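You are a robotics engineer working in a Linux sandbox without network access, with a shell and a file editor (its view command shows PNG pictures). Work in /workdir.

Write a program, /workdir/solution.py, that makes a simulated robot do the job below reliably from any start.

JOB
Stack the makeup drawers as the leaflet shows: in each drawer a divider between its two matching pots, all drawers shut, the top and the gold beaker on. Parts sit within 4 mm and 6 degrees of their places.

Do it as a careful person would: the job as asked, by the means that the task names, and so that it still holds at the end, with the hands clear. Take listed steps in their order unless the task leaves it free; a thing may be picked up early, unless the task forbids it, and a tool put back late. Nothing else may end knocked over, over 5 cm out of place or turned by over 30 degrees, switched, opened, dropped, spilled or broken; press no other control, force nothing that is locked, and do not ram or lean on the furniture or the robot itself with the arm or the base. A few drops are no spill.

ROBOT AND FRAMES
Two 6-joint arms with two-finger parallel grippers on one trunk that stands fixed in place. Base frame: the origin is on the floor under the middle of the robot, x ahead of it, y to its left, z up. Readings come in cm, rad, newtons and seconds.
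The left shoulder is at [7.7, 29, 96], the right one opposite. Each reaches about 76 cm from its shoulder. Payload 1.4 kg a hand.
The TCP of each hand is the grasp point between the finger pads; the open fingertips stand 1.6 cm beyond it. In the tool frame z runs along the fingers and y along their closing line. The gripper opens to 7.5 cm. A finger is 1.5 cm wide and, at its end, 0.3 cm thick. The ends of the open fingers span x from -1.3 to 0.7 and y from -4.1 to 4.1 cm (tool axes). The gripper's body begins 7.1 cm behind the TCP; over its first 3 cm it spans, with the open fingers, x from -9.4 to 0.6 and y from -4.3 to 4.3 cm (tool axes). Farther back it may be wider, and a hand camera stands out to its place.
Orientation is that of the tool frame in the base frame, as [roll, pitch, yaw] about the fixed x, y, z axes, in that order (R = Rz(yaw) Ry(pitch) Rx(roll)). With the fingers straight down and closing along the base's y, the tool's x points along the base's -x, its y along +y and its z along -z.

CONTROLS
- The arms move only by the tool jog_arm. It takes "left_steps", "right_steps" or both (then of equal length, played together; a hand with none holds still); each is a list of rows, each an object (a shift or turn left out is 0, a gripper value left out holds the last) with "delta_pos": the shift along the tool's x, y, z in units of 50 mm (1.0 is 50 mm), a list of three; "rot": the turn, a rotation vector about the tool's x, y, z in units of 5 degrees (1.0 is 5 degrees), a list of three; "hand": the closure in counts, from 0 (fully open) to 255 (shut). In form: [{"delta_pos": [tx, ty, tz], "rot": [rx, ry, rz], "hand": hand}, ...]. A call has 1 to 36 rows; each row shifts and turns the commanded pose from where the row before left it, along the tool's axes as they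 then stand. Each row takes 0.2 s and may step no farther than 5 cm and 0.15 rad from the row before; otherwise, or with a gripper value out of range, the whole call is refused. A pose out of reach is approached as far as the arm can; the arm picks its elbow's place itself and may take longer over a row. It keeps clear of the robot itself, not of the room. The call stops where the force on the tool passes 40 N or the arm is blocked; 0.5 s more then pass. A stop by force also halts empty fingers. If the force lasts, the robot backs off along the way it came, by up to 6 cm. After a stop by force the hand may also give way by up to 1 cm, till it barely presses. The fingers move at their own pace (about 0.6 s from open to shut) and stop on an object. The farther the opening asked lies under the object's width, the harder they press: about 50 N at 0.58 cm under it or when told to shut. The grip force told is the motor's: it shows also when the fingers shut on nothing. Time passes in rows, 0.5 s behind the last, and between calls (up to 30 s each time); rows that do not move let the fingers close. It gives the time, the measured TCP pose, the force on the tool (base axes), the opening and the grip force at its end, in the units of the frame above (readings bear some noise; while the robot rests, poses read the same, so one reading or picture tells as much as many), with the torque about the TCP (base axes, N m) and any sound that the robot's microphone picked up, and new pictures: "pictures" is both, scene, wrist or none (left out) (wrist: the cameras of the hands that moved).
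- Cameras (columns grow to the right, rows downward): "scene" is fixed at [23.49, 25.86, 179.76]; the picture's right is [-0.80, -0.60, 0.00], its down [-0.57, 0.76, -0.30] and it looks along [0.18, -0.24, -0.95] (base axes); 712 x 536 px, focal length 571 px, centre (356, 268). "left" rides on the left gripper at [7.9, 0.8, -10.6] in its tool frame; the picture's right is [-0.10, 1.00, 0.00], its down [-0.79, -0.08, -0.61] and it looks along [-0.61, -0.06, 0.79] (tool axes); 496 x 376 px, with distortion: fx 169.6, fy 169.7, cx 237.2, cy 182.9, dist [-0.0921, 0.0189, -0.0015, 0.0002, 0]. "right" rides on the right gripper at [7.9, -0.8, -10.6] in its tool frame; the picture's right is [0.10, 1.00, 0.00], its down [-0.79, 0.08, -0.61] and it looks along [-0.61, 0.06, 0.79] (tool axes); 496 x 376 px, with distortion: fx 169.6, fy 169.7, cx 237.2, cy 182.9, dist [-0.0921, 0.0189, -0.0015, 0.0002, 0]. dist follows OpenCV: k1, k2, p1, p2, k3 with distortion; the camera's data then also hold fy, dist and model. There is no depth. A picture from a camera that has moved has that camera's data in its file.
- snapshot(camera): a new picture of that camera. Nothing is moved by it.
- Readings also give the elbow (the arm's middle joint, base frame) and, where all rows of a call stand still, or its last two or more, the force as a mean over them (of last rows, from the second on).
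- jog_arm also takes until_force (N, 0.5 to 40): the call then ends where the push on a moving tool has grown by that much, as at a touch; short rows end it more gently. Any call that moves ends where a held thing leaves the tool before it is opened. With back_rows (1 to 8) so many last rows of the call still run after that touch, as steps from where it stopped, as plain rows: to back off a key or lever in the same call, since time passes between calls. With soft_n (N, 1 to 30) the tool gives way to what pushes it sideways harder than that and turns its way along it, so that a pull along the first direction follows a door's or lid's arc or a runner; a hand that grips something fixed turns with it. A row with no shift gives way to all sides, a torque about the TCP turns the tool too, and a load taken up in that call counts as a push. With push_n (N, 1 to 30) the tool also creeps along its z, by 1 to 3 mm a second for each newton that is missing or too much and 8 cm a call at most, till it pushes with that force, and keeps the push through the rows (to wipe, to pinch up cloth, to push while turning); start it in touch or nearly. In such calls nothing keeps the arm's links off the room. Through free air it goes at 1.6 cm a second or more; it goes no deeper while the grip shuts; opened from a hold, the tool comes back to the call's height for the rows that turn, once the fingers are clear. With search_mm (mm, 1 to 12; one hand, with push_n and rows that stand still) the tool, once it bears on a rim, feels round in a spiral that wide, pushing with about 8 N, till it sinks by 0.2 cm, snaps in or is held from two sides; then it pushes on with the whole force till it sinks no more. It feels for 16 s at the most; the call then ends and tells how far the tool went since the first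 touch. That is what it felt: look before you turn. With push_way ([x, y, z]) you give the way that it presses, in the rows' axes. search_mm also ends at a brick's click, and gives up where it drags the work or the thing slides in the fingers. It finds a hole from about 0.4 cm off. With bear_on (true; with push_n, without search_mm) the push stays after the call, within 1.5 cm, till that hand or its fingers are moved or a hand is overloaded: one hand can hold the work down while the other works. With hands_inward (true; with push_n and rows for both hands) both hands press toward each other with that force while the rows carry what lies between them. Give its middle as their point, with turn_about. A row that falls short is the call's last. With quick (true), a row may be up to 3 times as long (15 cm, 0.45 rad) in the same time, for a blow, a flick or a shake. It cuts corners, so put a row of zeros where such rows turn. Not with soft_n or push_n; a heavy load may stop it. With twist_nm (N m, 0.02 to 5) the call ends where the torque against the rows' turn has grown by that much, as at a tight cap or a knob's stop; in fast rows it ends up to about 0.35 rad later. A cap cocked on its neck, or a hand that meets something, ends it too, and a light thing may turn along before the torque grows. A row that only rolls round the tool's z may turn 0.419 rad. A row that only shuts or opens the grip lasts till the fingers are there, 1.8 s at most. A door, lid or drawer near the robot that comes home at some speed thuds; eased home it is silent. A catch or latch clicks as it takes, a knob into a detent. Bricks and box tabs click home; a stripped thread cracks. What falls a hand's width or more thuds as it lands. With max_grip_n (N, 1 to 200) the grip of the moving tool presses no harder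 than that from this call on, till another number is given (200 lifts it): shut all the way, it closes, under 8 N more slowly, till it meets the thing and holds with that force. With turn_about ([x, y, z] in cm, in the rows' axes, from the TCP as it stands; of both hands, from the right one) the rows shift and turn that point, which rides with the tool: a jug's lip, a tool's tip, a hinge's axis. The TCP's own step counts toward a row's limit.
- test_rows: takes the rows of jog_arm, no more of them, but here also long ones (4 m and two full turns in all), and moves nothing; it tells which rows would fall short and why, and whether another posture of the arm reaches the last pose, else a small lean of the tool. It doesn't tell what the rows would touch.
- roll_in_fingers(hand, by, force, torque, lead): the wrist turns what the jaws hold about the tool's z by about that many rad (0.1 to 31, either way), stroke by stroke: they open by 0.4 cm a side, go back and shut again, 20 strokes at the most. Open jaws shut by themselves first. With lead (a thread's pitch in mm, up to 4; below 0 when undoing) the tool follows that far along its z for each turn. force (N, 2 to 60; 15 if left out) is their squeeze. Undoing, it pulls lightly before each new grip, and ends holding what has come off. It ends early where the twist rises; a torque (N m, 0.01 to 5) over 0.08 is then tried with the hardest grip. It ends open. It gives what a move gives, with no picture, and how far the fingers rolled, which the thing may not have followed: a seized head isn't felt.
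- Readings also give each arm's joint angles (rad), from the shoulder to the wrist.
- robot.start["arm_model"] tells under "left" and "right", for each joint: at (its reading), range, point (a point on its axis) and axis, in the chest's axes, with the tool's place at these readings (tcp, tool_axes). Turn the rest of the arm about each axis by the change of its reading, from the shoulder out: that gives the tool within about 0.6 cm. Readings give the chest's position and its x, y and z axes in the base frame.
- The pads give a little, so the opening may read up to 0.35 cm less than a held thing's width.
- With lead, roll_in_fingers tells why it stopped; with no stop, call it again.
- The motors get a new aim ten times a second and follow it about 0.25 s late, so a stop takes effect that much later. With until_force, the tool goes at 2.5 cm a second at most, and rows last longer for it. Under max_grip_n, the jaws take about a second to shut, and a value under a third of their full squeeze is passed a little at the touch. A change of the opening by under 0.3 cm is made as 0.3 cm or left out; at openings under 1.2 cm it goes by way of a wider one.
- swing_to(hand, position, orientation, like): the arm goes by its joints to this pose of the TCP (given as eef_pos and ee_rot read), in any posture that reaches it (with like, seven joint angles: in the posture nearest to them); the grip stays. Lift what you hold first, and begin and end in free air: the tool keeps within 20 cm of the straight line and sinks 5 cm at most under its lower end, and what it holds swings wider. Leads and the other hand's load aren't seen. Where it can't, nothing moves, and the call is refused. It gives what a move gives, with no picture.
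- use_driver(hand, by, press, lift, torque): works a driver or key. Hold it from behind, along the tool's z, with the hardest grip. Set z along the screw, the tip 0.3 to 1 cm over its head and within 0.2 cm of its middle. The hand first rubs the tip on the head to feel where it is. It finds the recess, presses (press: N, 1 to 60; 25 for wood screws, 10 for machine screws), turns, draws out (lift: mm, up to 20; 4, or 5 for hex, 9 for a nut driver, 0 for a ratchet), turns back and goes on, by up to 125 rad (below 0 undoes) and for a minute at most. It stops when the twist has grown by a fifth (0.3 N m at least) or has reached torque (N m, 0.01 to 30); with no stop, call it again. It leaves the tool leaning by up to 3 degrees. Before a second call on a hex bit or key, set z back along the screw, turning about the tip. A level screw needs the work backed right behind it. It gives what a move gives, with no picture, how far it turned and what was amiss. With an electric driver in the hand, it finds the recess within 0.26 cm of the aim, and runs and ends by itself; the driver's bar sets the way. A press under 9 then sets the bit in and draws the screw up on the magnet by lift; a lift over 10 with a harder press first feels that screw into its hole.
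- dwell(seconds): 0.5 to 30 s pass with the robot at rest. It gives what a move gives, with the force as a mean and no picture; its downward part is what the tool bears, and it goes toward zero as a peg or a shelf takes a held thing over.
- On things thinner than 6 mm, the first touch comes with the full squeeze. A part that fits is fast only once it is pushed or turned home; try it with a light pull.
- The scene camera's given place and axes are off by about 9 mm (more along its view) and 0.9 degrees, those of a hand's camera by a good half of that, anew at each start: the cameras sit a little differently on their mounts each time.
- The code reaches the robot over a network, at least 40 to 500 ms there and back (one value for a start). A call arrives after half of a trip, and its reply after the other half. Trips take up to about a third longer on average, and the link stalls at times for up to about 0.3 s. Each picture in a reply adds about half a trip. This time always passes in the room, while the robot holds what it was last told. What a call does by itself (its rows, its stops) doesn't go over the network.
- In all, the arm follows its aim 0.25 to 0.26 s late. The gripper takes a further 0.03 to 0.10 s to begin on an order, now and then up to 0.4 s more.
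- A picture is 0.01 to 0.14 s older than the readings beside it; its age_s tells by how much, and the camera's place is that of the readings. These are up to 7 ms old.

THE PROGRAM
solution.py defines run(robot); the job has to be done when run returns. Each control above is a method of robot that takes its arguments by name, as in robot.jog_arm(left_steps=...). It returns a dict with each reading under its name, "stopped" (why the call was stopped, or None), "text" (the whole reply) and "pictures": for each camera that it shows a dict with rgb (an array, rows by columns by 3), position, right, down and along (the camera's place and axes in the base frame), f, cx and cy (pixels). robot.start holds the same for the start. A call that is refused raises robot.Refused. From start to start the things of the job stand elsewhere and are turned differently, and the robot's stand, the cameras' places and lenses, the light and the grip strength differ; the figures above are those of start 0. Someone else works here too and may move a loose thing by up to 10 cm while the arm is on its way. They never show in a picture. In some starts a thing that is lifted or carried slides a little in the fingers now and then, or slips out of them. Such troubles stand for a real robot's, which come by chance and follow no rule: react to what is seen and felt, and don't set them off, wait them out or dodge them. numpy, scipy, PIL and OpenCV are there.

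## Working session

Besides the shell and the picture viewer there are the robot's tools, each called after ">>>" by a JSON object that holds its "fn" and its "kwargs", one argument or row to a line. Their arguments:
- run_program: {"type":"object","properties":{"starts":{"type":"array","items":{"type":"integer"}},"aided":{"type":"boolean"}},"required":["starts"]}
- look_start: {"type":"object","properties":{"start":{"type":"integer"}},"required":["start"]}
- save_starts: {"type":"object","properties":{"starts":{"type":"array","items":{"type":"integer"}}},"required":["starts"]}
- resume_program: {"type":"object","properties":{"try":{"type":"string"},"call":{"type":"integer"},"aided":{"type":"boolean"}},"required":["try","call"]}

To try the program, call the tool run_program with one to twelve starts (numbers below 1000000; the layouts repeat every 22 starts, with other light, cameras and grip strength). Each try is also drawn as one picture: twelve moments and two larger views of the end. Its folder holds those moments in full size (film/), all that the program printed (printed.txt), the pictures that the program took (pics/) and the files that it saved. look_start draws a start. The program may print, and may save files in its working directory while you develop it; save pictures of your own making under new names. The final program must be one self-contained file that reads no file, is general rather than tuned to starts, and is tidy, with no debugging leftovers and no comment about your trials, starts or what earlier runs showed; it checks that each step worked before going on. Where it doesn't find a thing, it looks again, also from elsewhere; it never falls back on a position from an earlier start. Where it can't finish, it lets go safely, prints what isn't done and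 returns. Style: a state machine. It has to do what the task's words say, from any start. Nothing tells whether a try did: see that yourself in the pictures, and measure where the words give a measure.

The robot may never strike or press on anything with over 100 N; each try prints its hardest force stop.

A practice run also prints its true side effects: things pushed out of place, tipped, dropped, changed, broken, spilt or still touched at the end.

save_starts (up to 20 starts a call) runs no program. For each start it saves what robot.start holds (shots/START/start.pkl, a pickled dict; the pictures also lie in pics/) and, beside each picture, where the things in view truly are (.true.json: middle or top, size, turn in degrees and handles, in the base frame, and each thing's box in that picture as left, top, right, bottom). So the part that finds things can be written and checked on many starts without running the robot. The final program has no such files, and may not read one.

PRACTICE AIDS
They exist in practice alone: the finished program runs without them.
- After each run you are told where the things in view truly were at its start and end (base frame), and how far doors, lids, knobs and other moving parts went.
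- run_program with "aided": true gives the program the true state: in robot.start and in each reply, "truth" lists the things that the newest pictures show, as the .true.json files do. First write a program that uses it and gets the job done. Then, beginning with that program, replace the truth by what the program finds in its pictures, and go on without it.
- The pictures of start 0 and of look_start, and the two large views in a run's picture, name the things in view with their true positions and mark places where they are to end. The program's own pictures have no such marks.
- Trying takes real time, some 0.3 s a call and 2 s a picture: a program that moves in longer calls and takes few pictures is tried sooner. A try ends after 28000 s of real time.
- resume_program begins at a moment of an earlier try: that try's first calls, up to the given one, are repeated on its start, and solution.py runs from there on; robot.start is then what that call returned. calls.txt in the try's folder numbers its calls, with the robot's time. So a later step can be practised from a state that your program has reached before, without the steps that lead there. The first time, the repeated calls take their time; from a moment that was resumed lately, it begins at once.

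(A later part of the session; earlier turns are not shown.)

```bash
cd /workdir; python3 -c "
import cv2, numpy as np
im=cv2.imread('shots/0/pics/000_left.png')
cv2.imwrite('tmp/a.png',cv2.resize(im,None,fx=2.5,fy=2.5,interpolation=cv2.INTER_CUBIC))
import pickle
for i in range(24):
    s=pickle.load(open(f'shots/{i}/start.pkl','rb'))
    p=s['pictures']
    print(i,p['scene']['position'],p['scene']['f'],p['scene']['rgb'].shape[:2],'|',p['left']['f'],p['left']['cx'],p['left']['cy'],p['left']['dist'][:2],p['left']['rgb'].shape[:2],s['chest position'],s['left_eef_pos'],s['right_eef_pos'])
"
```

```text
0 [ 23.49  25.86 179.76] 571.0 (536, 712) | 169.6 237.2 182.9 [-0.0921  0.0189] (376, 496) [0.02, -0.0, 95.99] [30.55, 12.98, 97.65] [25.84, -47.03, 101.26]
1 [ 30.36   4.73 186.78] 602.6 (536, 712) | 169.6 237.2 182.9 [-0.0921  0.0189] (376, 496) [0.0, -0.0, 95.99] [27.0, 45.06, 97.8] [25.31, -47.57, 97.47]
2 [  8.02   3.61 217.66] 736.3 (536, 712) | 169.6 237.2 182.9 [-0.0921  0.0189] (376, 496) [-0.0, -0.0, 96.0] [30.13, 14.27, 97.66] [25.71, -46.62, 102.55]
3 [ 28.88  21.76 180.81] 678.2 (536, 712) | 169.6 237.2 182.9 [-0.0921  0.0189] (376, 496) [0.01, -0.0, 95.99] [31.19, 24.36, 97.68] [27.02, -3.99, 97.7]
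4 [ 15.52  12.57 182.92] 637.3 (536, 712) | 169.6 237.2 182.9 [-0.0921  0.0189] (376, 496) [0.01, 0.0, 95.99] [30.01, 14.64, 102.87] [26.01, -46.7, 97.54]
5 [ 27.68   5.11 185.75] 610.3 (536, 712) | 169.6 237.2 182.9 [-0.0921  0.0189] (376, 496) [0.0, -0.01, 96.0] [31.0, 12.24, 97.72] [26.1, -46.77, 97.6]
6 [ 11.83  10.82 217.29] 736.3 (536, 712) | 169.6 237.2 182.9 [-0.0921  0.0189] (376, 496) [0.01, 0.01, 96.01] [30.23, 14.46, 102.14] [25.81, -47.02, 97.55]
7 [ 22.46  20.04 179.97] 530.2 (536, 712) | 169.6 237.2 182.9 [-0.0921  0.0189] (376, 496) [0.01, 0.01, 96.01] [26.47, 7.11, 97.78] [30.58, -29.87, 97.34]
8 [ 11.81   7.55 217.75] 736.3 (536, 712) | 169.6 237.2 182.9 [-0.0921  0.0189] (376, 496) [-0.01, -0.0, 95.97] [30.27, 13.95, 97.65] [25.68, -47.14, 97.5]
9 [ 27.94  29.75 180.7 ] 561.6 (536, 712) | 169.6 237.2 182.9 [-0.0921  0.0189] (376, 496) [0.0, 0.01, 96.0] [30.21, 14.09, 97.74] [25.77, -46.85, 97.59]
10 [ 21.55  -4.01 185.28] 544.8 (536, 712) | 169.6 237.2 182.9 [-0.0921  0.0189] (376, 496) [-0.01, 0.01, 95.98] [29.3, 41.26, 97.63] [21.94, -50.69, 97.57]
11 [ 21.5   24.27 186.56] 666.3 (536, 712) | 169.6 237.2 182.9 [-0.0921  0.0189] (376, 496) [0.01, -0.0, 96.0] [33.96, 20.29, 97.69] [28.78, -42.29, 97.54]
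12 [ 13.5    4.59 217.09] 736.3 (536, 712) | 169.6 237.2 182.9 [-0.0921  0.0189] (376, 496) [0.02, 0.0, 96.0] [31.37, 11.04, 97.7] [24.08, -48.58, 102.57]
13 [ 29.31  -8.51 186.32] 575.4 (536, 712) | 169.6 237.2 182.9 [-0.0921  0.0189] (376, 496) [0.01, 0.0, 96.0] [25.08, 10.66, 102.22] [26.0, -46.92, 97.91]
14 [ 15.38  -8.6  217.61] 736.3 (536, 712) | 169.6 237.2 182.9 [-0.0921  0.0189] (376, 496) [-0.0, 0.01, 96.01] [31.93, 9.96, 97.75] [25.53, -47.39, 97.68]
15 [ 33.37  -6.81 188.92] 524.2 (536, 712) | 169.6 237.2 182.9 [-0.0921  0.0189] (376, 496) [-0.02, 0.01, 96.0] [27.53, 44.36, 102.15] [24.65, -48.17, 97.49]
16 [ 25.11  23.68 181.98] 560.9 (536, 712) | 169.6 237.2 182.9 [-0.0921  0.0189] (376, 496) [-0.0, 0.0, 96.01] [26.46, 45.62, 100.82] [25.75, -46.79, 97.59]
17 [ 17.92  24.43 178.48] 566.4 (536, 712) | 169.6 237.2 182.9 [-0.0921  0.0189] (376, 496) [-0.01, 0.0, 95.99] [29.7, 15.28, 97.69] [25.72, -46.66, 102.81]
18 [ 11.28  44.64 166.76] 603.9 (536, 712) | 169.6 237.2 182.9 [-0.0921  0.0189] (376, 496) [-0.0, -0.0, 96.01] [27.91, 43.56, 101.5] [31.93, -23.1, 97.69]
19 [ 27.25   6.75 185.11] 633.6 (536, 712) | 169.6 237.2 182.9 [-0.0921  0.0189] (376, 496) [-0.01, -0.01, 95.99] [30.23, 14.14, 101.87] [26.01, -46.91, 97.5]
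20 [ 16.87  -4.57 183.63] 542.0 (536, 712) | 169.6 237.2 182.9 [-0.0921  0.0189] (376, 496) [-0.01, -0.0, 96.01] [26.43, 45.74, 100.34] [25.99, -46.79, 97.45]
21 [ 26.61  -1.55 185.  ] 597.1 (536, 712) | 169.6 237.2 182.9 [-0.0921  0.0189] (376, 496) [0.0, -0.01, 96.0] [31.19, 11.63, 97.68] [25.44, -47.31, 97.68]
22 [ 12.08  37.48 210.9 ] 736.3 (536, 712) | 169.6 237.2 182.9 [-0.0921  0.0189] (376, 496) [0.02, -0.02, 95.99] [31.87, 10.02, 97.7] [25.8, -46.98, 97.66]
23 [ 14.56   3.43 182.89] 537.7 (536, 712) | 169.6 237.2 182.9 [-0.0921  0.0189] (376, 496) [0.0, 0.0, 95.99] [26.97, 45.05, 97.59] [25.11, -47.33, 97.46]
```

View /workdir/tmp/a.png

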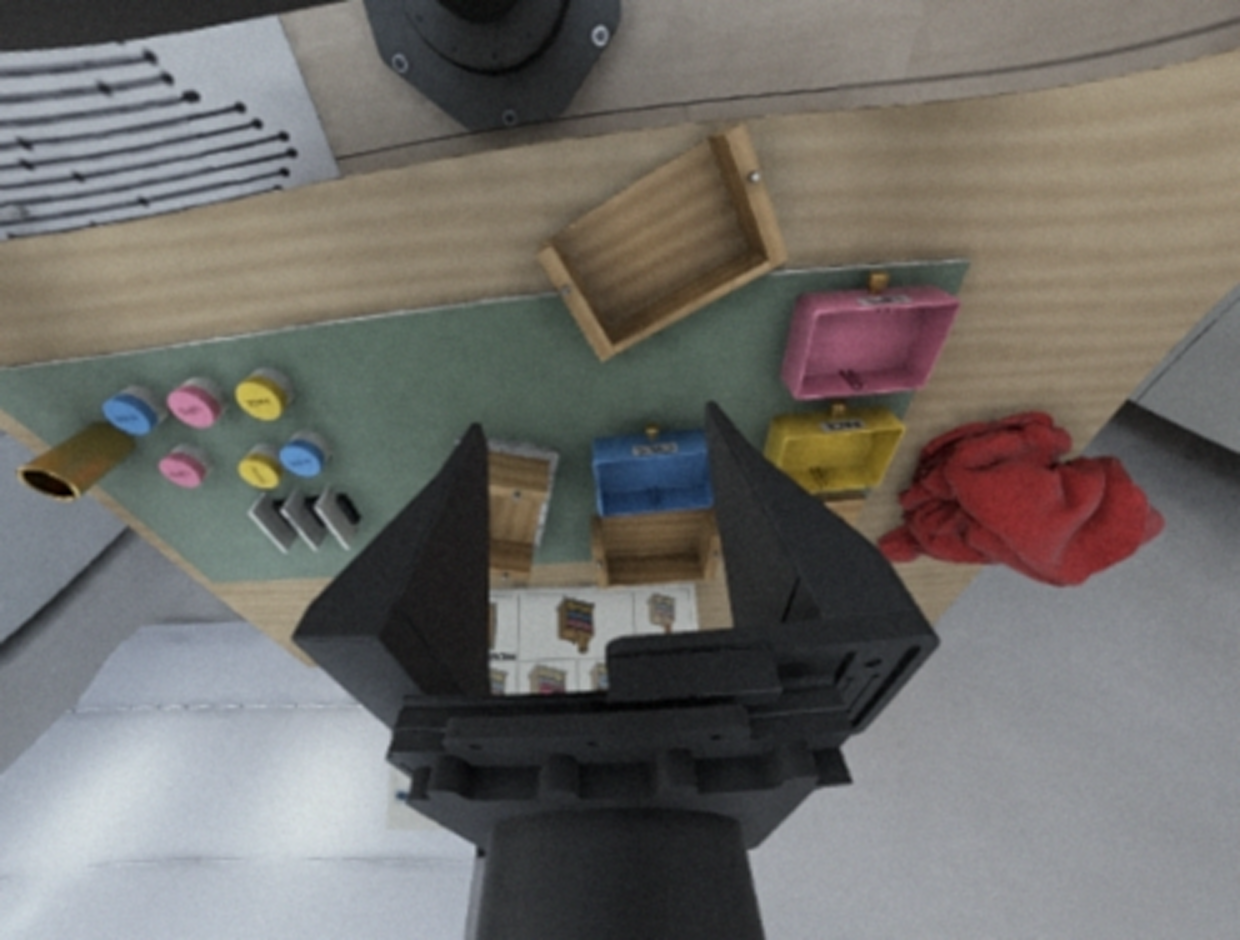

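View /workdir/runs/003_start10/pics/000_scene.png

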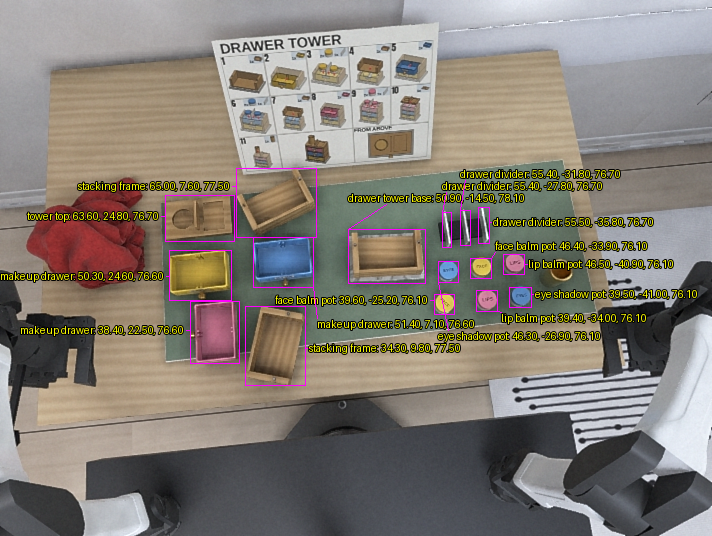

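```bash
cd /workdir; mkdir -p dev; cat > dev/kin.py <<'EOF'
import numpy as np
from scipy.spatial.transform import Rotation as Rot

def rotv(v):
    v = np.asarray(v, float); a = np.linalg.norm(v)
    if a < 1e-12: return np.eye(3)
    x, y, z = v / a
    K = np.array([[0, -z, y], [z, 0, -x], [-y, x, 0]])
    return np.eye(3) + np.sin(a) * K + (1 - np.cos(a)) * K @ K
def logr(R): return Rot.from_matrix(R).as_rotvec()
def pose(R=None, p=(0, 0, 0)):
    T = np.eye(4)
    if R is not None: T[:3, :3] = R
    T[:3, 3] = p
    return T
def inv(T): return pose(T[:3, :3].T, -T[:3, :3].T @ T[:3, 3])
def rz(a): return rotv([0, 0, a])
DOWN = np.diag([-1., 1, -1])

class Kin:
    def __init__(s, start, side):
        m = start['arm_model'][side]
        s.idx = [0, 1, 3, 4, 5, 6]
        s.at = np.array(m['at'])[s.idx]; s.rng = np.array(m['range'])[s.idx]
        c = np.array(start['chest position'])
        s.pt = np.array(m['point'])[s.idx] + c
        ax = np.array(m['axis'])[s.idx]; s.ax = ax / np.linalg.norm(ax, axis=1)[:, None]
        U, _, Vt = np.linalg.svd(np.array(m['tool_axes']).T)
        s.T0 = pose(U @ Vt, np.array(m['tcp']) + c)
    def fk(s, q, jac=False):
        T = np.eye(4); P = []; A = []
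        for i in range(6):
            P.append(T[:3, :3] @ s.pt[i] + T[:3, 3]); A.append(T[:3, :3] @ s.ax[i])
            R = rotv(s.ax[i] * (q[i] - s.at[i]))
            T = T @ pose(R, s.pt[i] - R @ s.pt[i])
        T = T @ s.T0
        if not jac: return T
        P = np.array(P); A = np.array(A)
        return T, np.vstack([np.cross(A, T[:3, 3] - P).T, A.T]), P
    def ik(s, T, q=None, n=60):
        q = s.at.copy() if q is None else np.array(q, float)
        W = np.array([1, 1, 1, 20, 20, 20.])
        for _ in range(n):
            F, J, _p = s.fk(q, True)
            e = np.r_[T[:3, 3] - F[:3, 3], logr(T[:3, :3] @ F[:3, :3].T)] * W
            if np.linalg.norm(e) < 0.01: break
            J = J * W[:, None]
            d = np.linalg.solve(J.T @ J + 1.0 * np.eye(6), J.T @ e)
            q = np.clip(q + d * min(1, 0.4 / np.abs(d).max()), s.rng[:, 0], s.rng[:, 1])
        return q, np.linalg.norm(e)
EOF
cat > dev/t1.py <<'EOF'
import pickle,sys
from kin import *
np.set_printoptions(precision=2,suppress=True,linewidth=200)
s=pickle.load(open('../shots/0/start.pkl','rb'))
k=Kin(s,'left')
for yaw in [0,-90,90]:
  for z in [77,95]:
    for tilt in [0,20,40]:
        out=[]
        for az in [0]:
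            ok=[]
            for r in range(8,76,1):
                p=np.array([6+r,30,z]); R=rotv([0,-np.radians(tilt),0])@rz(np.radians(yaw))@DOWN
                q,e=k.ik(pose(R,p),[0,0.5,1.5,1.0,1.57,np.radians(yaw)])
                if e<0.05: ok.append(r)
            print(yaw,z,tilt,ok[:1],ok[-1:])
print(k.ik(pose(DOWN,[50,30,77])))
print(k.ik(pose(rz(1)@DOWN,[50,30,77])))
k=Kin(s,'right')
print(k.ik(pose(rz(1)@DOWN,[50,-30,77])))
EOF
cd dev; time python3 t1.py
```

```text
0 77 0 [8] [49]
0 77 20 [13] [57]
0 77 40 [23] [65]
0 95 0 [8] [41]
0 95 20 [8] [52]
0 95 40 [8] [61]
-90 77 0 [8] [53]
-90 77 20 [17] [61]
-90 77 40 [26] [68]
-90 95 0 [8] [45]
-90 95 20 [8] [57]
-90 95 40 [11] [65]
90 77 0 [8] [53]
90 77 20 [17] [61]
90 77 40 [26] [68]
90 95 0 [8] [45]
90 95 20 [8] [57]
90 95 40 [11] [65]
(array([ 0.  ,  1.03,  1.13,  0.99,  1.57, -0.  ]), np.float64(0.0007443232347659912))
(array([-0.08,  0.95,  1.28,  0.91,  1.57,  0.92]), np.float64(0.0003056546080330738))
(array([ 0.08,  0.95,  1.28,  0.91,  1.57, -0.92]), np.float64(0.0017087436818440053))
real	0m5.994s
user	0m6.066s
sys	0m0.076s
```

```bash
cd /workdir; cat > dev/exlib.py <<'EOF'
import pickle, time
np.set_printoptions(precision=2, suppress=True, linewidth=200)
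def tcp(r, side):
    return pose(Rot.from_euler('xyz', r[side + '_ee_rot']).as_matrix(), r[side + '_eef_pos'])
class Ex:
    def __init__(s, robot):
        s.robot = robot; s.last = robot.start; s.log = []
        s.kin = {h: Kin(robot.start, h) for h in ('left', 'right')} if 'arm_model' in robot.start else None
        s.cmd = {h: tcp(robot.start, h) for h in ('left', 'right')}
        s.rec('start', robot.start)
    def rec(s, tag, r):
        s.log.append((tag, r, {h: T.copy() for h, T in s.cmd.items()}))
    def save(s):
        pickle.dump(s.log, open('log.pkl', 'wb'))
    def rows(s, T0, T1, step=3.0, astep=0.12, hand=None):
        d = T1[:3, 3] - T0[:3, 3]; w = logr(T0[:3, :3].T @ T1[:3, :3])
        n = int(max(1, np.ceil(np.linalg.norm(d) / step), np.ceil(np.linalg.norm(w) / astep)))
        out = []; R = T0[:3, :3]
        for i in range(n):
            out.append({'delta_pos': list(map(float, R.T @ d / n / 5)), 'rot': list(map(float, np.degrees(w) / n / 5))})
            if hand is not None: out[-1]['hand'] = hand
            R = R @ rotv(w / n)
        return out
    def go(s, h, T, tag='', pics=None, step=3.0, hand=None, wait=0, **kw):
        rows = s.rows(s.cmd[h], T, step, hand=hand) + [{}] * wait
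        while rows:
            part, rows = rows[:36], rows[36:]
            a = dict(kw)
            if pics and not rows: a['pictures'] = pics
            r = s.robot.jog_arm(**{h + '_steps': part}, **a)
        s.cmd[h] = T.copy(); s.last = r
        M = tcp(r, h)
        print(tag, h, 't', r['t'], 'cmd', T[:3, 3], 'err', M[:3, 3] - T[:3, 3], np.degrees(logr(M[:3, :3] @ T[:3, :3].T)), 'F', r[h + '_contact_force'], 'w', r[h + '_width'], r['stopped'])
        s.rec(tag, r)
        return r
def tool(p, yaw=0, tilt=0, az=0):
    a = np.radians(az)
    return pose(rotv(np.radians(tilt) * np.array([np.sin(a), -np.cos(a), 0])) @ rz(np.radians(yaw)) @ DOWN, p)
EOF
cat > dev/mk.sh <<'EOF'
#!/bin/bash
cd /workdir/dev; cat kin.py exlib.py $1 > ../solution.py
EOF
chmod +x dev/mk.sh
cat > dev/e1.py <<'EOF'
def run(robot):
    e = Ex(robot)
    r = e.go('left', e.cmd['left'], 'zero'); print(r['text']); print([k for k in r])
    e.go('left', e.cmd['left'], 'zero')
    e.go('left', e.cmd['left'], 'zero')
    for i in range(8):
        e.go('left', pose(None, [0.1, 0, 0]) @ e.cmd['left'], 'x+1mm')
    for i in range(8):
        e.go('left', pose(None, [-0.1, 0, 0]) @ e.cmd['left'], 'x-1mm')
    e.go('left', tool([36, 33, 90]), 'a', 'both')
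    e.go('left', tool([40, 33, 82]), 'pink1', 'wrist')
    e.go('left', tool([38, 33, 82], 90), 'pink2', 'wrist')
    e.go('left', tool([38, 33, 82], -90), 'pink3', 'wrist')
    e.go('left', tool([47, 33, 82], 0, 20), 'yel', 'wrist')
    e.go('left', tool([50, 33, 87], 0, 20), 'yel', 'wrist')
    e.go('left', tool([64, 33, 84], 0, 25), 'top', 'wrist')
    e.go('left', tool([62, 33, 84], 80, 25), 'top', 'wrist')
    e.go('left', tool([62, 20, 86], 0, 30, -10), 'frame', 'wrist')
    e.go('left', tool([36, 14, 86], 0, 0), 'frame2', 'wrist')
    e.go('left', tool([33, 11, 84], 30, 0), 'frame2', 'wrist')
    e.go('left', tool([33, 11, 84], -60, 0), 'frame2', 'wrist')
    e.go('left', tool([30, 45, 98], 0, 0), 'home', 'both')
    e.go('right', tool([40, -35, 92], 0, 0), 'r', 'both')
    e.go('right', tool([42, -22, 83], 0, 0), 'pots', 'wrist')
    e.go('right', tool([55, -23, 83], 0, 15), 'div', 'wrist')
    e.go('right', tool([55, -23, 83], 70, 15), 'div', 'wrist')
    e.go('right', tool([58, -4, 86], 20, 30, 25), 'base', 'wrist')
    e.go('right', tool([58, -4, 86], 90, 30, 25), 'base', 'wrist')
    r = e.go('right', tool([30, -45, 98], 0, 0), 'home', 'both'); print(r['text']); print(r.get('truth'))
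    e.save()
EOF
dev/mk.sh e1.py
```

```text
(no output)
```

>>> {"fn": "run_program", "kwargs": {
  "starts": [1],
  "aided": true
}}

```text
start 1: the program ran to its end; ended at 72 s after 39 calls; force stops 0; side effects: none; picture: runs/004_start1/film.png
truly, at the start (base frame, cm): drawer tower base middle [59.4, -3.7, 78.1], turned -76.0 degrees; makeup drawer middle [50.0, 33.2, 76.6], turned -89.0 degrees; drawer divider middle [55.5, -19.2, 76.7], turned -89.0 degrees; face balm pot middle [39.5, -18.6, 76.1], turned -89.0 degrees; face balm pot middle [46.7, -25.4, 76.1], turned -89.0 degrees; stacking frame middle [63.7, 16.0, 77.5], turned -89.0 degrees; makeup drawer middle [52.8, 16.2, 76.6], turned -81.0 degrees; drawer divider middle [55.6, -23.2, 76.7], turned -89.0 degrees; eye shadow pot middle [39.8, -32.6, 76.1], turned -89.0 degrees; eye shadow pot middle [46.5, -18.4, 76.1], turned -89.0 degrees; stacking frame middle [32.8, 11.3, 77.4], turned 121.0 degrees; makeup drawer middle [38.2, 32.9, 76.6], turned -89.0 degrees; drawer divider middle [55.7, -27.2, 76.7], turned -89.0 degrees; lip balm pot middle [39.7, -25.6, 76.1], turned -89.0 degrees; lip balm pot middle [46.8, -32.4, 76.1], turned -89.0 degrees; tower top middle [63.3, 33.5, 76.7], turned -89.0 degrees
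truly, at the end (base frame, cm): drawer tower base middle [59.4, -3.7, 78.1], turned -76.0 degrees; makeup drawer middle [50.0, 33.2, 76.6], turned -89.0 degrees; drawer divider middle [55.5, -19.2, 76.7], turned -89.0 degrees; face balm pot middle [39.5, -18.6, 76.1], turned -89.0 degrees; face balm pot middle [46.7, -25.4, 76.1], turned -89.0 degrees; stacking frame middle [63.7, 16.0, 77.5], turned -89.0 degrees; makeup drawer middle [52.8, 16.2, 76.6], turned -81.0 degrees; drawer divider middle [55.6, -23.2, 76.7], turned -89.0 degrees; eye shadow pot middle [39.8, -32.6, 76.1], turned -89.0 degrees; eye shadow pot middle [46.5, -18.4, 76.1], turned -89.0 degrees; stacking frame middle [32.8, 11.3, 77.4], turned 121.0 degrees; makeup drawer middle [38.2, 32.9, 76.6], turned -89.0 degrees; drawer divider middle [55.7, -27.2, 76.7], turned -89.0 degrees; lip balm pot middle [39.7, -25.6, 76.1], turned -89.0 degrees; lip balm pot middle [46.8, -32.4, 76.1], turned -89.0 degrees; tower top middle [63.3, 33.5, 76.7], turned -89.0 degrees
.08]
right_width: 7.5
right_gripper_force: 0.1
right_joint angles: [-0.487, 0.175, 0.0, 1.634, 1.328, 1.576, -0.485]
right_elbow: [11.8, -33.11, 121.98]
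right joints allow a turn about the tool's z of: [2.618, -1.571]
chest position: [0.0, -0.0, 95.99]
chest axes: [[1.0, 0.0, 0.0], [0.0, 1.0, 0.0], [0.0, 0.0, 1.0]]
[{'name': 'drawer tower base', 'centre': [59.4, -3.7, 78.1], 'size': [15.6, 10.0, 6.6], 'yaw': -76.0, 'tilt': 0, 'foot_top_z': [74.8, 81.3]}, {'name': 'makeup drawer', 'centre': [50.0, 33.2, 76.6], 'size': [11.6, 9.4, 3.6], 'yaw': -89.0, 'tilt': 0, 'foot_top_z': [74.8, 78.4]}, {'name': 'drawer divider', 'centre': [55.5, -19.2, 76.7], 'size': [0.4, 7.1, 3.1], 'yaw': -89.0, 'tilt': 0, 'foot_top_z': [75.2, 78.3]}, {'name': 'face balm pot', 'centre': [39.5, -18.6, 76.1], 'size': [3.8, 3.8, 2.7], 'yaw': -89.0, 'tilt': 0, 'foot_top_z': [74.8, 77.5]}, {'name': 'face balm pot', 'centre': [46.7, -25.4, 76.1], 'size': [3.8, 3.8, 2.7], 'yaw': -89.0, 'tilt': 0, 'foot_top_z': [74.8, 77.5]}, {'name': 'stacking frame', 'centre': [63.7, 16.0, 77.5], 'size': [14.2, 8.5, 5.4], 'yaw': -89.0, 'tilt': 0, 'foot_top_z': [74.8, 80.1]}, {'name': 'makeup drawer', 'centre': [52.8, 16.2, 76.6], 'size': [11.6, 9.4, 3.6], 'yaw': -81.0, 'tilt': 0, 'foot_top_z': [74.8, 78.4]}, {'name': 'drawer divider', 'centre': [55.6, -23.2, 76.7], 'size': [0.4, 7.1, 3.1], 'yaw': -89.0, 'tilt': 0, 'foot_top_z': [75.2, 78.3]}, {'name': 'eye shadow pot', 'centre': [39.8, -32.6, 76.1], 'size': [3.8, 3.8, 2.7], 'yaw': -89.0, 'tilt': 0, 'foot_top_z': [74.8, 77.5]}, {'name': 'eye shadow pot', 'centre': [46.5, -18.4, 76.1], 'size': [3.8, 3.8, 2.7], 'yaw': -89.0, 'tilt': 0, 'foot_top_z': [74.8, 77.5]}, {'name': 'stacking frame', 'centre': [32.8, 11.3, 77.4], 'size': [14.2, 8.5, 5.4], 'yaw': 121.0, 'tilt': 6, 'foot_top_z': [74.0, 80.8]}, {'name': 'makeup drawer', 'centre': [38.2, 32.9, 76.6], 'size': [11.6, 9.4, 3.6], 'yaw': -89.0, 'tilt': 0, 'foot_top_z': [74.8, 78.4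]}, {'name': 'drawer divider', 'centre': [55.7, -27.2, 76.7], 'size': [0.4, 7.1, 3.1], 'yaw': -89.0, 'tilt': 0, 'foot_top_z': [75.2, 78.3]}, {'name': 'lip balm pot', 'centre': [39.7, -25.6, 76.1], 'size': [3.8, 3.8, 2.7], 'yaw': -89.0, 'tilt': 0, 'foot_top_z': [74.8, 77.5]}, {'name': 'lip balm pot', 'centre': [46.8, -32.4, 76.1], 'size': [3.8, 3.8, 2.7], 'yaw': -89.0, 'tilt': 0, 'foot_top_z': [74.8, 77.5]}, {'name': 'tower top', 'centre': [63.3, 33.5, 76.7], 'size': [14.2, 8.5, 3.8], 'yaw': -89.0, 'tilt': 0, 'foot_top_z': [74.8, 78.6]}]
```

```bash
cd /workdir; ls runs/004_start1 runs/004_start1/pics | head -30 | tr '\n' ' '; cut -c1-220 runs/004_start1/printed.txt | head -64; head -5 runs/004_start1/calls.txt | cut -c1-300
```

```text
runs/004_start1: calls.txt film film.png log.pkl pics printed.txt solution.py  runs/004_start1/pics: 000_left.json 000_left.png 000_right.json 000_right.png 000_scene.json 000_scene.png 023_left.json 023_left.png 023_scene.json 023_scene.png 024_left.json 024_left.png 025_left.json 025_left.png 027_left.json 027_left.png 029_left.json 029_left.png 030_left.json 030_left.png zero left t 0.8 cmd [27.   45.06 97.8 ] err [-0.02  0.01  0.  ] [0. 0. 0.] F [0.6, 0.2, -1.2] w 7.5 None
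t: 0.8
left_eef_pos: [26.98, 45.07, 97.8]
left_ee_rot: [3.124, 0.002, -3.134]
left_contact_force: [0.6, 0.2, -1.2]
left_mean force: [-0.12, 0.06, -0.15]
left_ft_torque: [0.02, -0.02, 0.04]
left_width: 7.5
left_gripper_force: 0.0
left_joint angles: [-0.529, 0.079, 0.0, 1.752, 1.3, 1.585, -0.522]
left_elbow: [9.51, 32.0, 122.29]
right_eef_pos: [25.33, -47.57, 97.47]
right_ee_rot: [-3.124, 0.002, 3.14]
right_contact_force: [0.3, 0.0, -0.4]
right_mean force: [0.0, 0.05, -0.05]
right_ft_torque: [0.01, 0.03, 0.03]
right_width: 7.5
right_gripper_force: 0.1
right_joint angles: [-0.63, 0.079, 0.0, 1.765, 1.288, 1.583, -0.628]
right_elbow: [9.29, -32.41, 122.31]
left joints allow a turn about the tool's z of: [1.571, -2.793]
chest position: [0.0, -0.0, 95.99]
chest axes: [[1.0, 0.0, 0.0], [0.0, 1.0, 0.0], [0.0, 0.0, 1.0]]
['stopped', 'text', 't', 'left_eef_pos', 'left_ee_rot', 'left_contact_force', 'left_mean force', 'left_ft_torque', 'left_width', 'left_gripper_force', 'left_joint angles', 'left_elbow', 'right_eef_pos', 'right_ee_rot', '
zero left t 1.7 cmd [27.   45.06 97.8 ] err [-0.02  0.01  0.  ] [0. 0. 0.] F [0.4, 0.0, 0.4] w 7.5 None
zero left t 2.5 cmd [27.   45.06 97.8 ] err [-0.02  0.01  0.  ] [0. 0. 0.] F [-0.3, 0.4, -0.9] w 7.5 None
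x+1mm left t 3.3 cmd [27.1  45.06 97.8 ] err [-0.12  0.01  0.  ] [0. 0. 0.] F [0.3, -0.3, 0.4] w 7.5 None
x+1mm left t 4.2 cmd [27.2  45.06 97.8 ] err [-0.19  0.    0.  ] [-0.    0.   -0.11] F [-1.4, 0.4, -0.8] w 7.5 None
x+1mm left t 5.0 cmd [27.3  45.06 97.8 ] err [-0.19  0.04 -0.01] [-0.    0.   -0.11] F [-1.4, -0.4, -1.0] w 7.5 None
x+1mm left t 5.9 cmd [27.4  45.06 97.8 ] err [-0.08  0.05 -0.03] [-0.    0.   -0.11] F [-3.1, -0.5, -1.1] w 7.5 None
x+1mm left t 6.7 cmd [27.5  45.06 97.8 ] err [-0.1   0.01 -0.03] [-0.   -0.   -0.23] F [-2.8, -0.7, -0.7] w 7.5 None
x+1mm left t 7.6 cmd [27.6  45.06 97.8 ] err [-0.11 -0.06 -0.02] [-0.   -0.   -0.23] F [-1.5, -0.5, -0.7] w 7.5 None
x+1mm left t 8.4 cmd [27.7  45.06 97.8 ] err [-0.09  0.04 -0.07] [-0.   -0.   -0.23] F [-5.7, -2.6, -3.5] w 7.5 None
x+1mm left t 9.3 cmd [27.8  45.06 97.8 ] err [-0.1   0.   -0.08] [-0.   -0.   -0.23] F [-1.4, -0.6, -1.1] w 7.5 None
x-1mm left t 10.1 cmd [27.7  45.06 97.8 ] err [-0.02  0.02 -0.08] [-0.    0.   -0.11] F [0.1, -0.2, -0.2] w 7.5 None
x-1mm left t 11.0 cmd [27.6  45.06 97.8 ] err [ 0.04  0.06 -0.11] [-0.   -0.   -0.06] F [0.7, 1.5, 0.6] w 7.5 None
x-1mm left t 11.8 cmd [27.5  45.06 97.8 ] err [-0.   -0.03 -0.16] [-0.12  0.11 -0.06] F [1.7, 0.8, 0.5] w 7.5 None
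x-1mm left t 12.7 cmd [27.4  45.06 97.8 ] err [-0.    0.05 -0.09] [-0.   -0.   -0.06] F [2.7, 0.3, 2.6] w 7.5 None
x-1mm left t 13.5 cmd [27.3  45.06 97.8 ] err [ 0.07  0.03 -0.12] [-0.12  0.11 -0.06] F [1.9, 0.8, 0.8] w 7.5 None
x-1mm left t 14.4 cmd [27.2  45.06 97.8 ] err [ 0.1  -0.03 -0.06] [-0.   -0.   -0.06] F [1.2, -0.1, 1.1] w 7.5 None
x-1mm left t 15.2 cmd [27.1  45.06 97.8 ] err [ 0.12  0.02 -0.14] [-0.12  0.11 -0.06] F [2.4, 0.9, 0.6] w 7.5 None
x-1mm left t 16.1 cmd [27.   45.06 97.8 ] err [ 0.21  0.02 -0.1 ] [-0.   -0.   -0.06] F [2.0, 0.3, 1.0] w 7.5 None
a left t 17.9 cmd [36. 33. 90.] err [-0.22  0.08  0.32] [ 0.21  0.17 -0.32] F [-6.5, 0.5, 0.3] w 7.5 None
pink1 left t 19.4 cmd [40. 33. 82.] err [-0.49 -0.01  0.21] [ 0.09  0.29 -0.21] F [-4.7, -0.3, 0.5] w 7.5 None
pink2 left t 22.9 cmd [38. 33. 82.] err [ 0.01 -0.14 -0.23] [ 0.12  0.26 -0.41] F [-1.0, 0.7, -0.7] w 7.5 None
pink3 left t 29.1 cmd [38. 33. 82.] err [-0.07  0.05 -0.14] [-0.12  0.32  0.41] F [5.3, -0.6, -0.2] w 7.5 None
yel left t 32.7 cmd [47. 33. 82.] err [-0.2  -0.17  0.08] [-0.19  0.   -0.68] F [2.5, 0.7, -0.8] w 7.5 None
yel left t 33.8 cmd [50. 33. 87.] err [0.03 0.03 0.05] [-0.19 -0.28 -0.28] F [-7.9, 0.6, -1.6] w 7.5 None
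top left t 35.8 cmd [64. 33. 84.] err [-0.67  0.01 -0.85] [-0.08  1.8  -0.24] F [12.7, 0.3, -0.7] w 7.5 None
top left t 39.0 cmd [62. 33. 84.] err [ 0.01 -0.03 -0.38] [ 0.02  0.28 -0.42] F [8.9, 0.7, 1.0] w 7.5 None
frame left t 42.3 cmd [62. 20. 86.] err [-0.05 -0.12  0.14] [-0.23 -0.13  0.06] F [-10.6, 1.9, -1.4] w 7.5 None
frame2 left t 44.9 cmd [36. 14. 86.] err [ 0.09  0.07 -0.16] [ 0.32 -0.4  -0.32] F [7.5, -2.0, -0.8] w 7.5 None
frame2 left t 46.5 cmd [33. 11. 84.] err [ 0.06  0.03 -0.27] [ 0.23  0.47 -0.12] F [-2.1, 1.8, -0.8] w 7.5 None
frame2 left t 50.0 cmd [33. 11. 84.] err [ 0.03  0.13 -0.13] [-0.    0.24  0.03] F [4.7, -3.9, -0.9] w 7.5 None
home left t 53.5 cmd [30. 45. 98.] err [ 0.11 -0.08 -0.12] [0.03 0.   0.09] F [4.1, 0.2, 1.4] w 7.5 None
r right t 55.6 cmd [ 40. -35.  92.] err [-0.27 -0.27  0.21] [-0.09 -0.11 -0.09] F [-8.6, -0.1, -2.4] w 7.5 None
pots right t 57.6 cmd [ 42. -22.  83.] err [-0.1  -0.31 -0.02] [ 0.21  0.29 -0.03] F [-4.4, -1.2, 1.5] w 7.5 None
div right t 59.3 cmd [ 55. -23.  83.] err [-0.03  0.07  0.08] [ 0.2  -0.07 -0.27] F [-11.4, -0.8, -0.6] w 7.5 None
div right t 62.4 cmd [ 55. -23.  83.] err [-0.05 -0.23 -0.4 ] [ 0.01  0.48 -0.48] F [11.7, 4.1, -0.8] w 7.5 None
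base right t 64.8 cmd [58. -4. 86.] err [0.   0.04 0.1 ] [ 0.08 -0.19  0.29] F [-2.5, -2.2, -0.6] w 7.5 None
base right t 67.6 cmd [58. -4. 86.] err [-0.02 -0.06 -0.54] [-0.03  0.7  -0.52] F [8.5, 4.7, 0.1] w 7.5 None
home right t 71.9 cmd [ 30. -45.  98.] err [-0.22 -0.02  0.04] [-0.44 -0.11 -0.09] F [-4.7, 4.4, -3.1] w 7.5 None
t: 71.9
left_eef_pos: [30.15, 44.92, 97.88]
1 0.8 s jog_arm
2 1.7 s jog_arm
3 2.5 s jog_arm
4 3.3 s jog_arm
5 4.2 s jog_arm
```

```bash
cd /workdir; cat > dev/mont.py <<'EOF'
import sys,cv2,numpy as np
def mont(ims,cols,out,scale=1.0,labels=None):
    ims=[cv2.resize(m,None,fx=scale,fy=scale,interpolation=cv2.INTER_CUBIC if scale>1 else cv2.INTER_AREA) for m in ims]
    H=max(m.shape[0] for m in ims);W=max(m.shape[1] for m in ims)
    rows=(len(ims)+cols-1)//cols
    o=np.zeros((H*rows,W*cols,3),np.uint8)
    for i,m in enumerate(ims):
        m=m.copy()
        if labels: cv2.putText(m,str(labels[i]),(4,16),0,0.55,(0,0,255),2)
        o[i//cols*H:i//cols*H+m.shape[0],i%cols*W:i%cols*W+m.shape[1]]=m
    cv2.imwrite(out,o)
EOF
cd dev; python3 -c "
import pickle
from mont import *
L=pickle.load(open('../runs/004_start1/log.pkl','rb'))
ims=[];lab=[]
for i,(t,r,c) in enumerate(L):
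    for k,p in (r.get('pictures') or {}).items():
        if k!='scene' and t not in('start','home','a','r'): ims.append(p['rgb'][:280,70:420,::-1]);lab.append(f'{i} {t}')
print(len(ims))
mont([ims[i] for i in (0,1,2,3,5,6)],3,'../tmp/a.png',1.8,[lab[i] for i in (0,1,2,3,5,6)])
mont([ims[i] for i in (7,9,10,11,12,13,14,15)],4,'../tmp/b.png',1.45,[lab[i] for i in (7,9,10,11,12,13,14,15)])
"
```

```text
16
```

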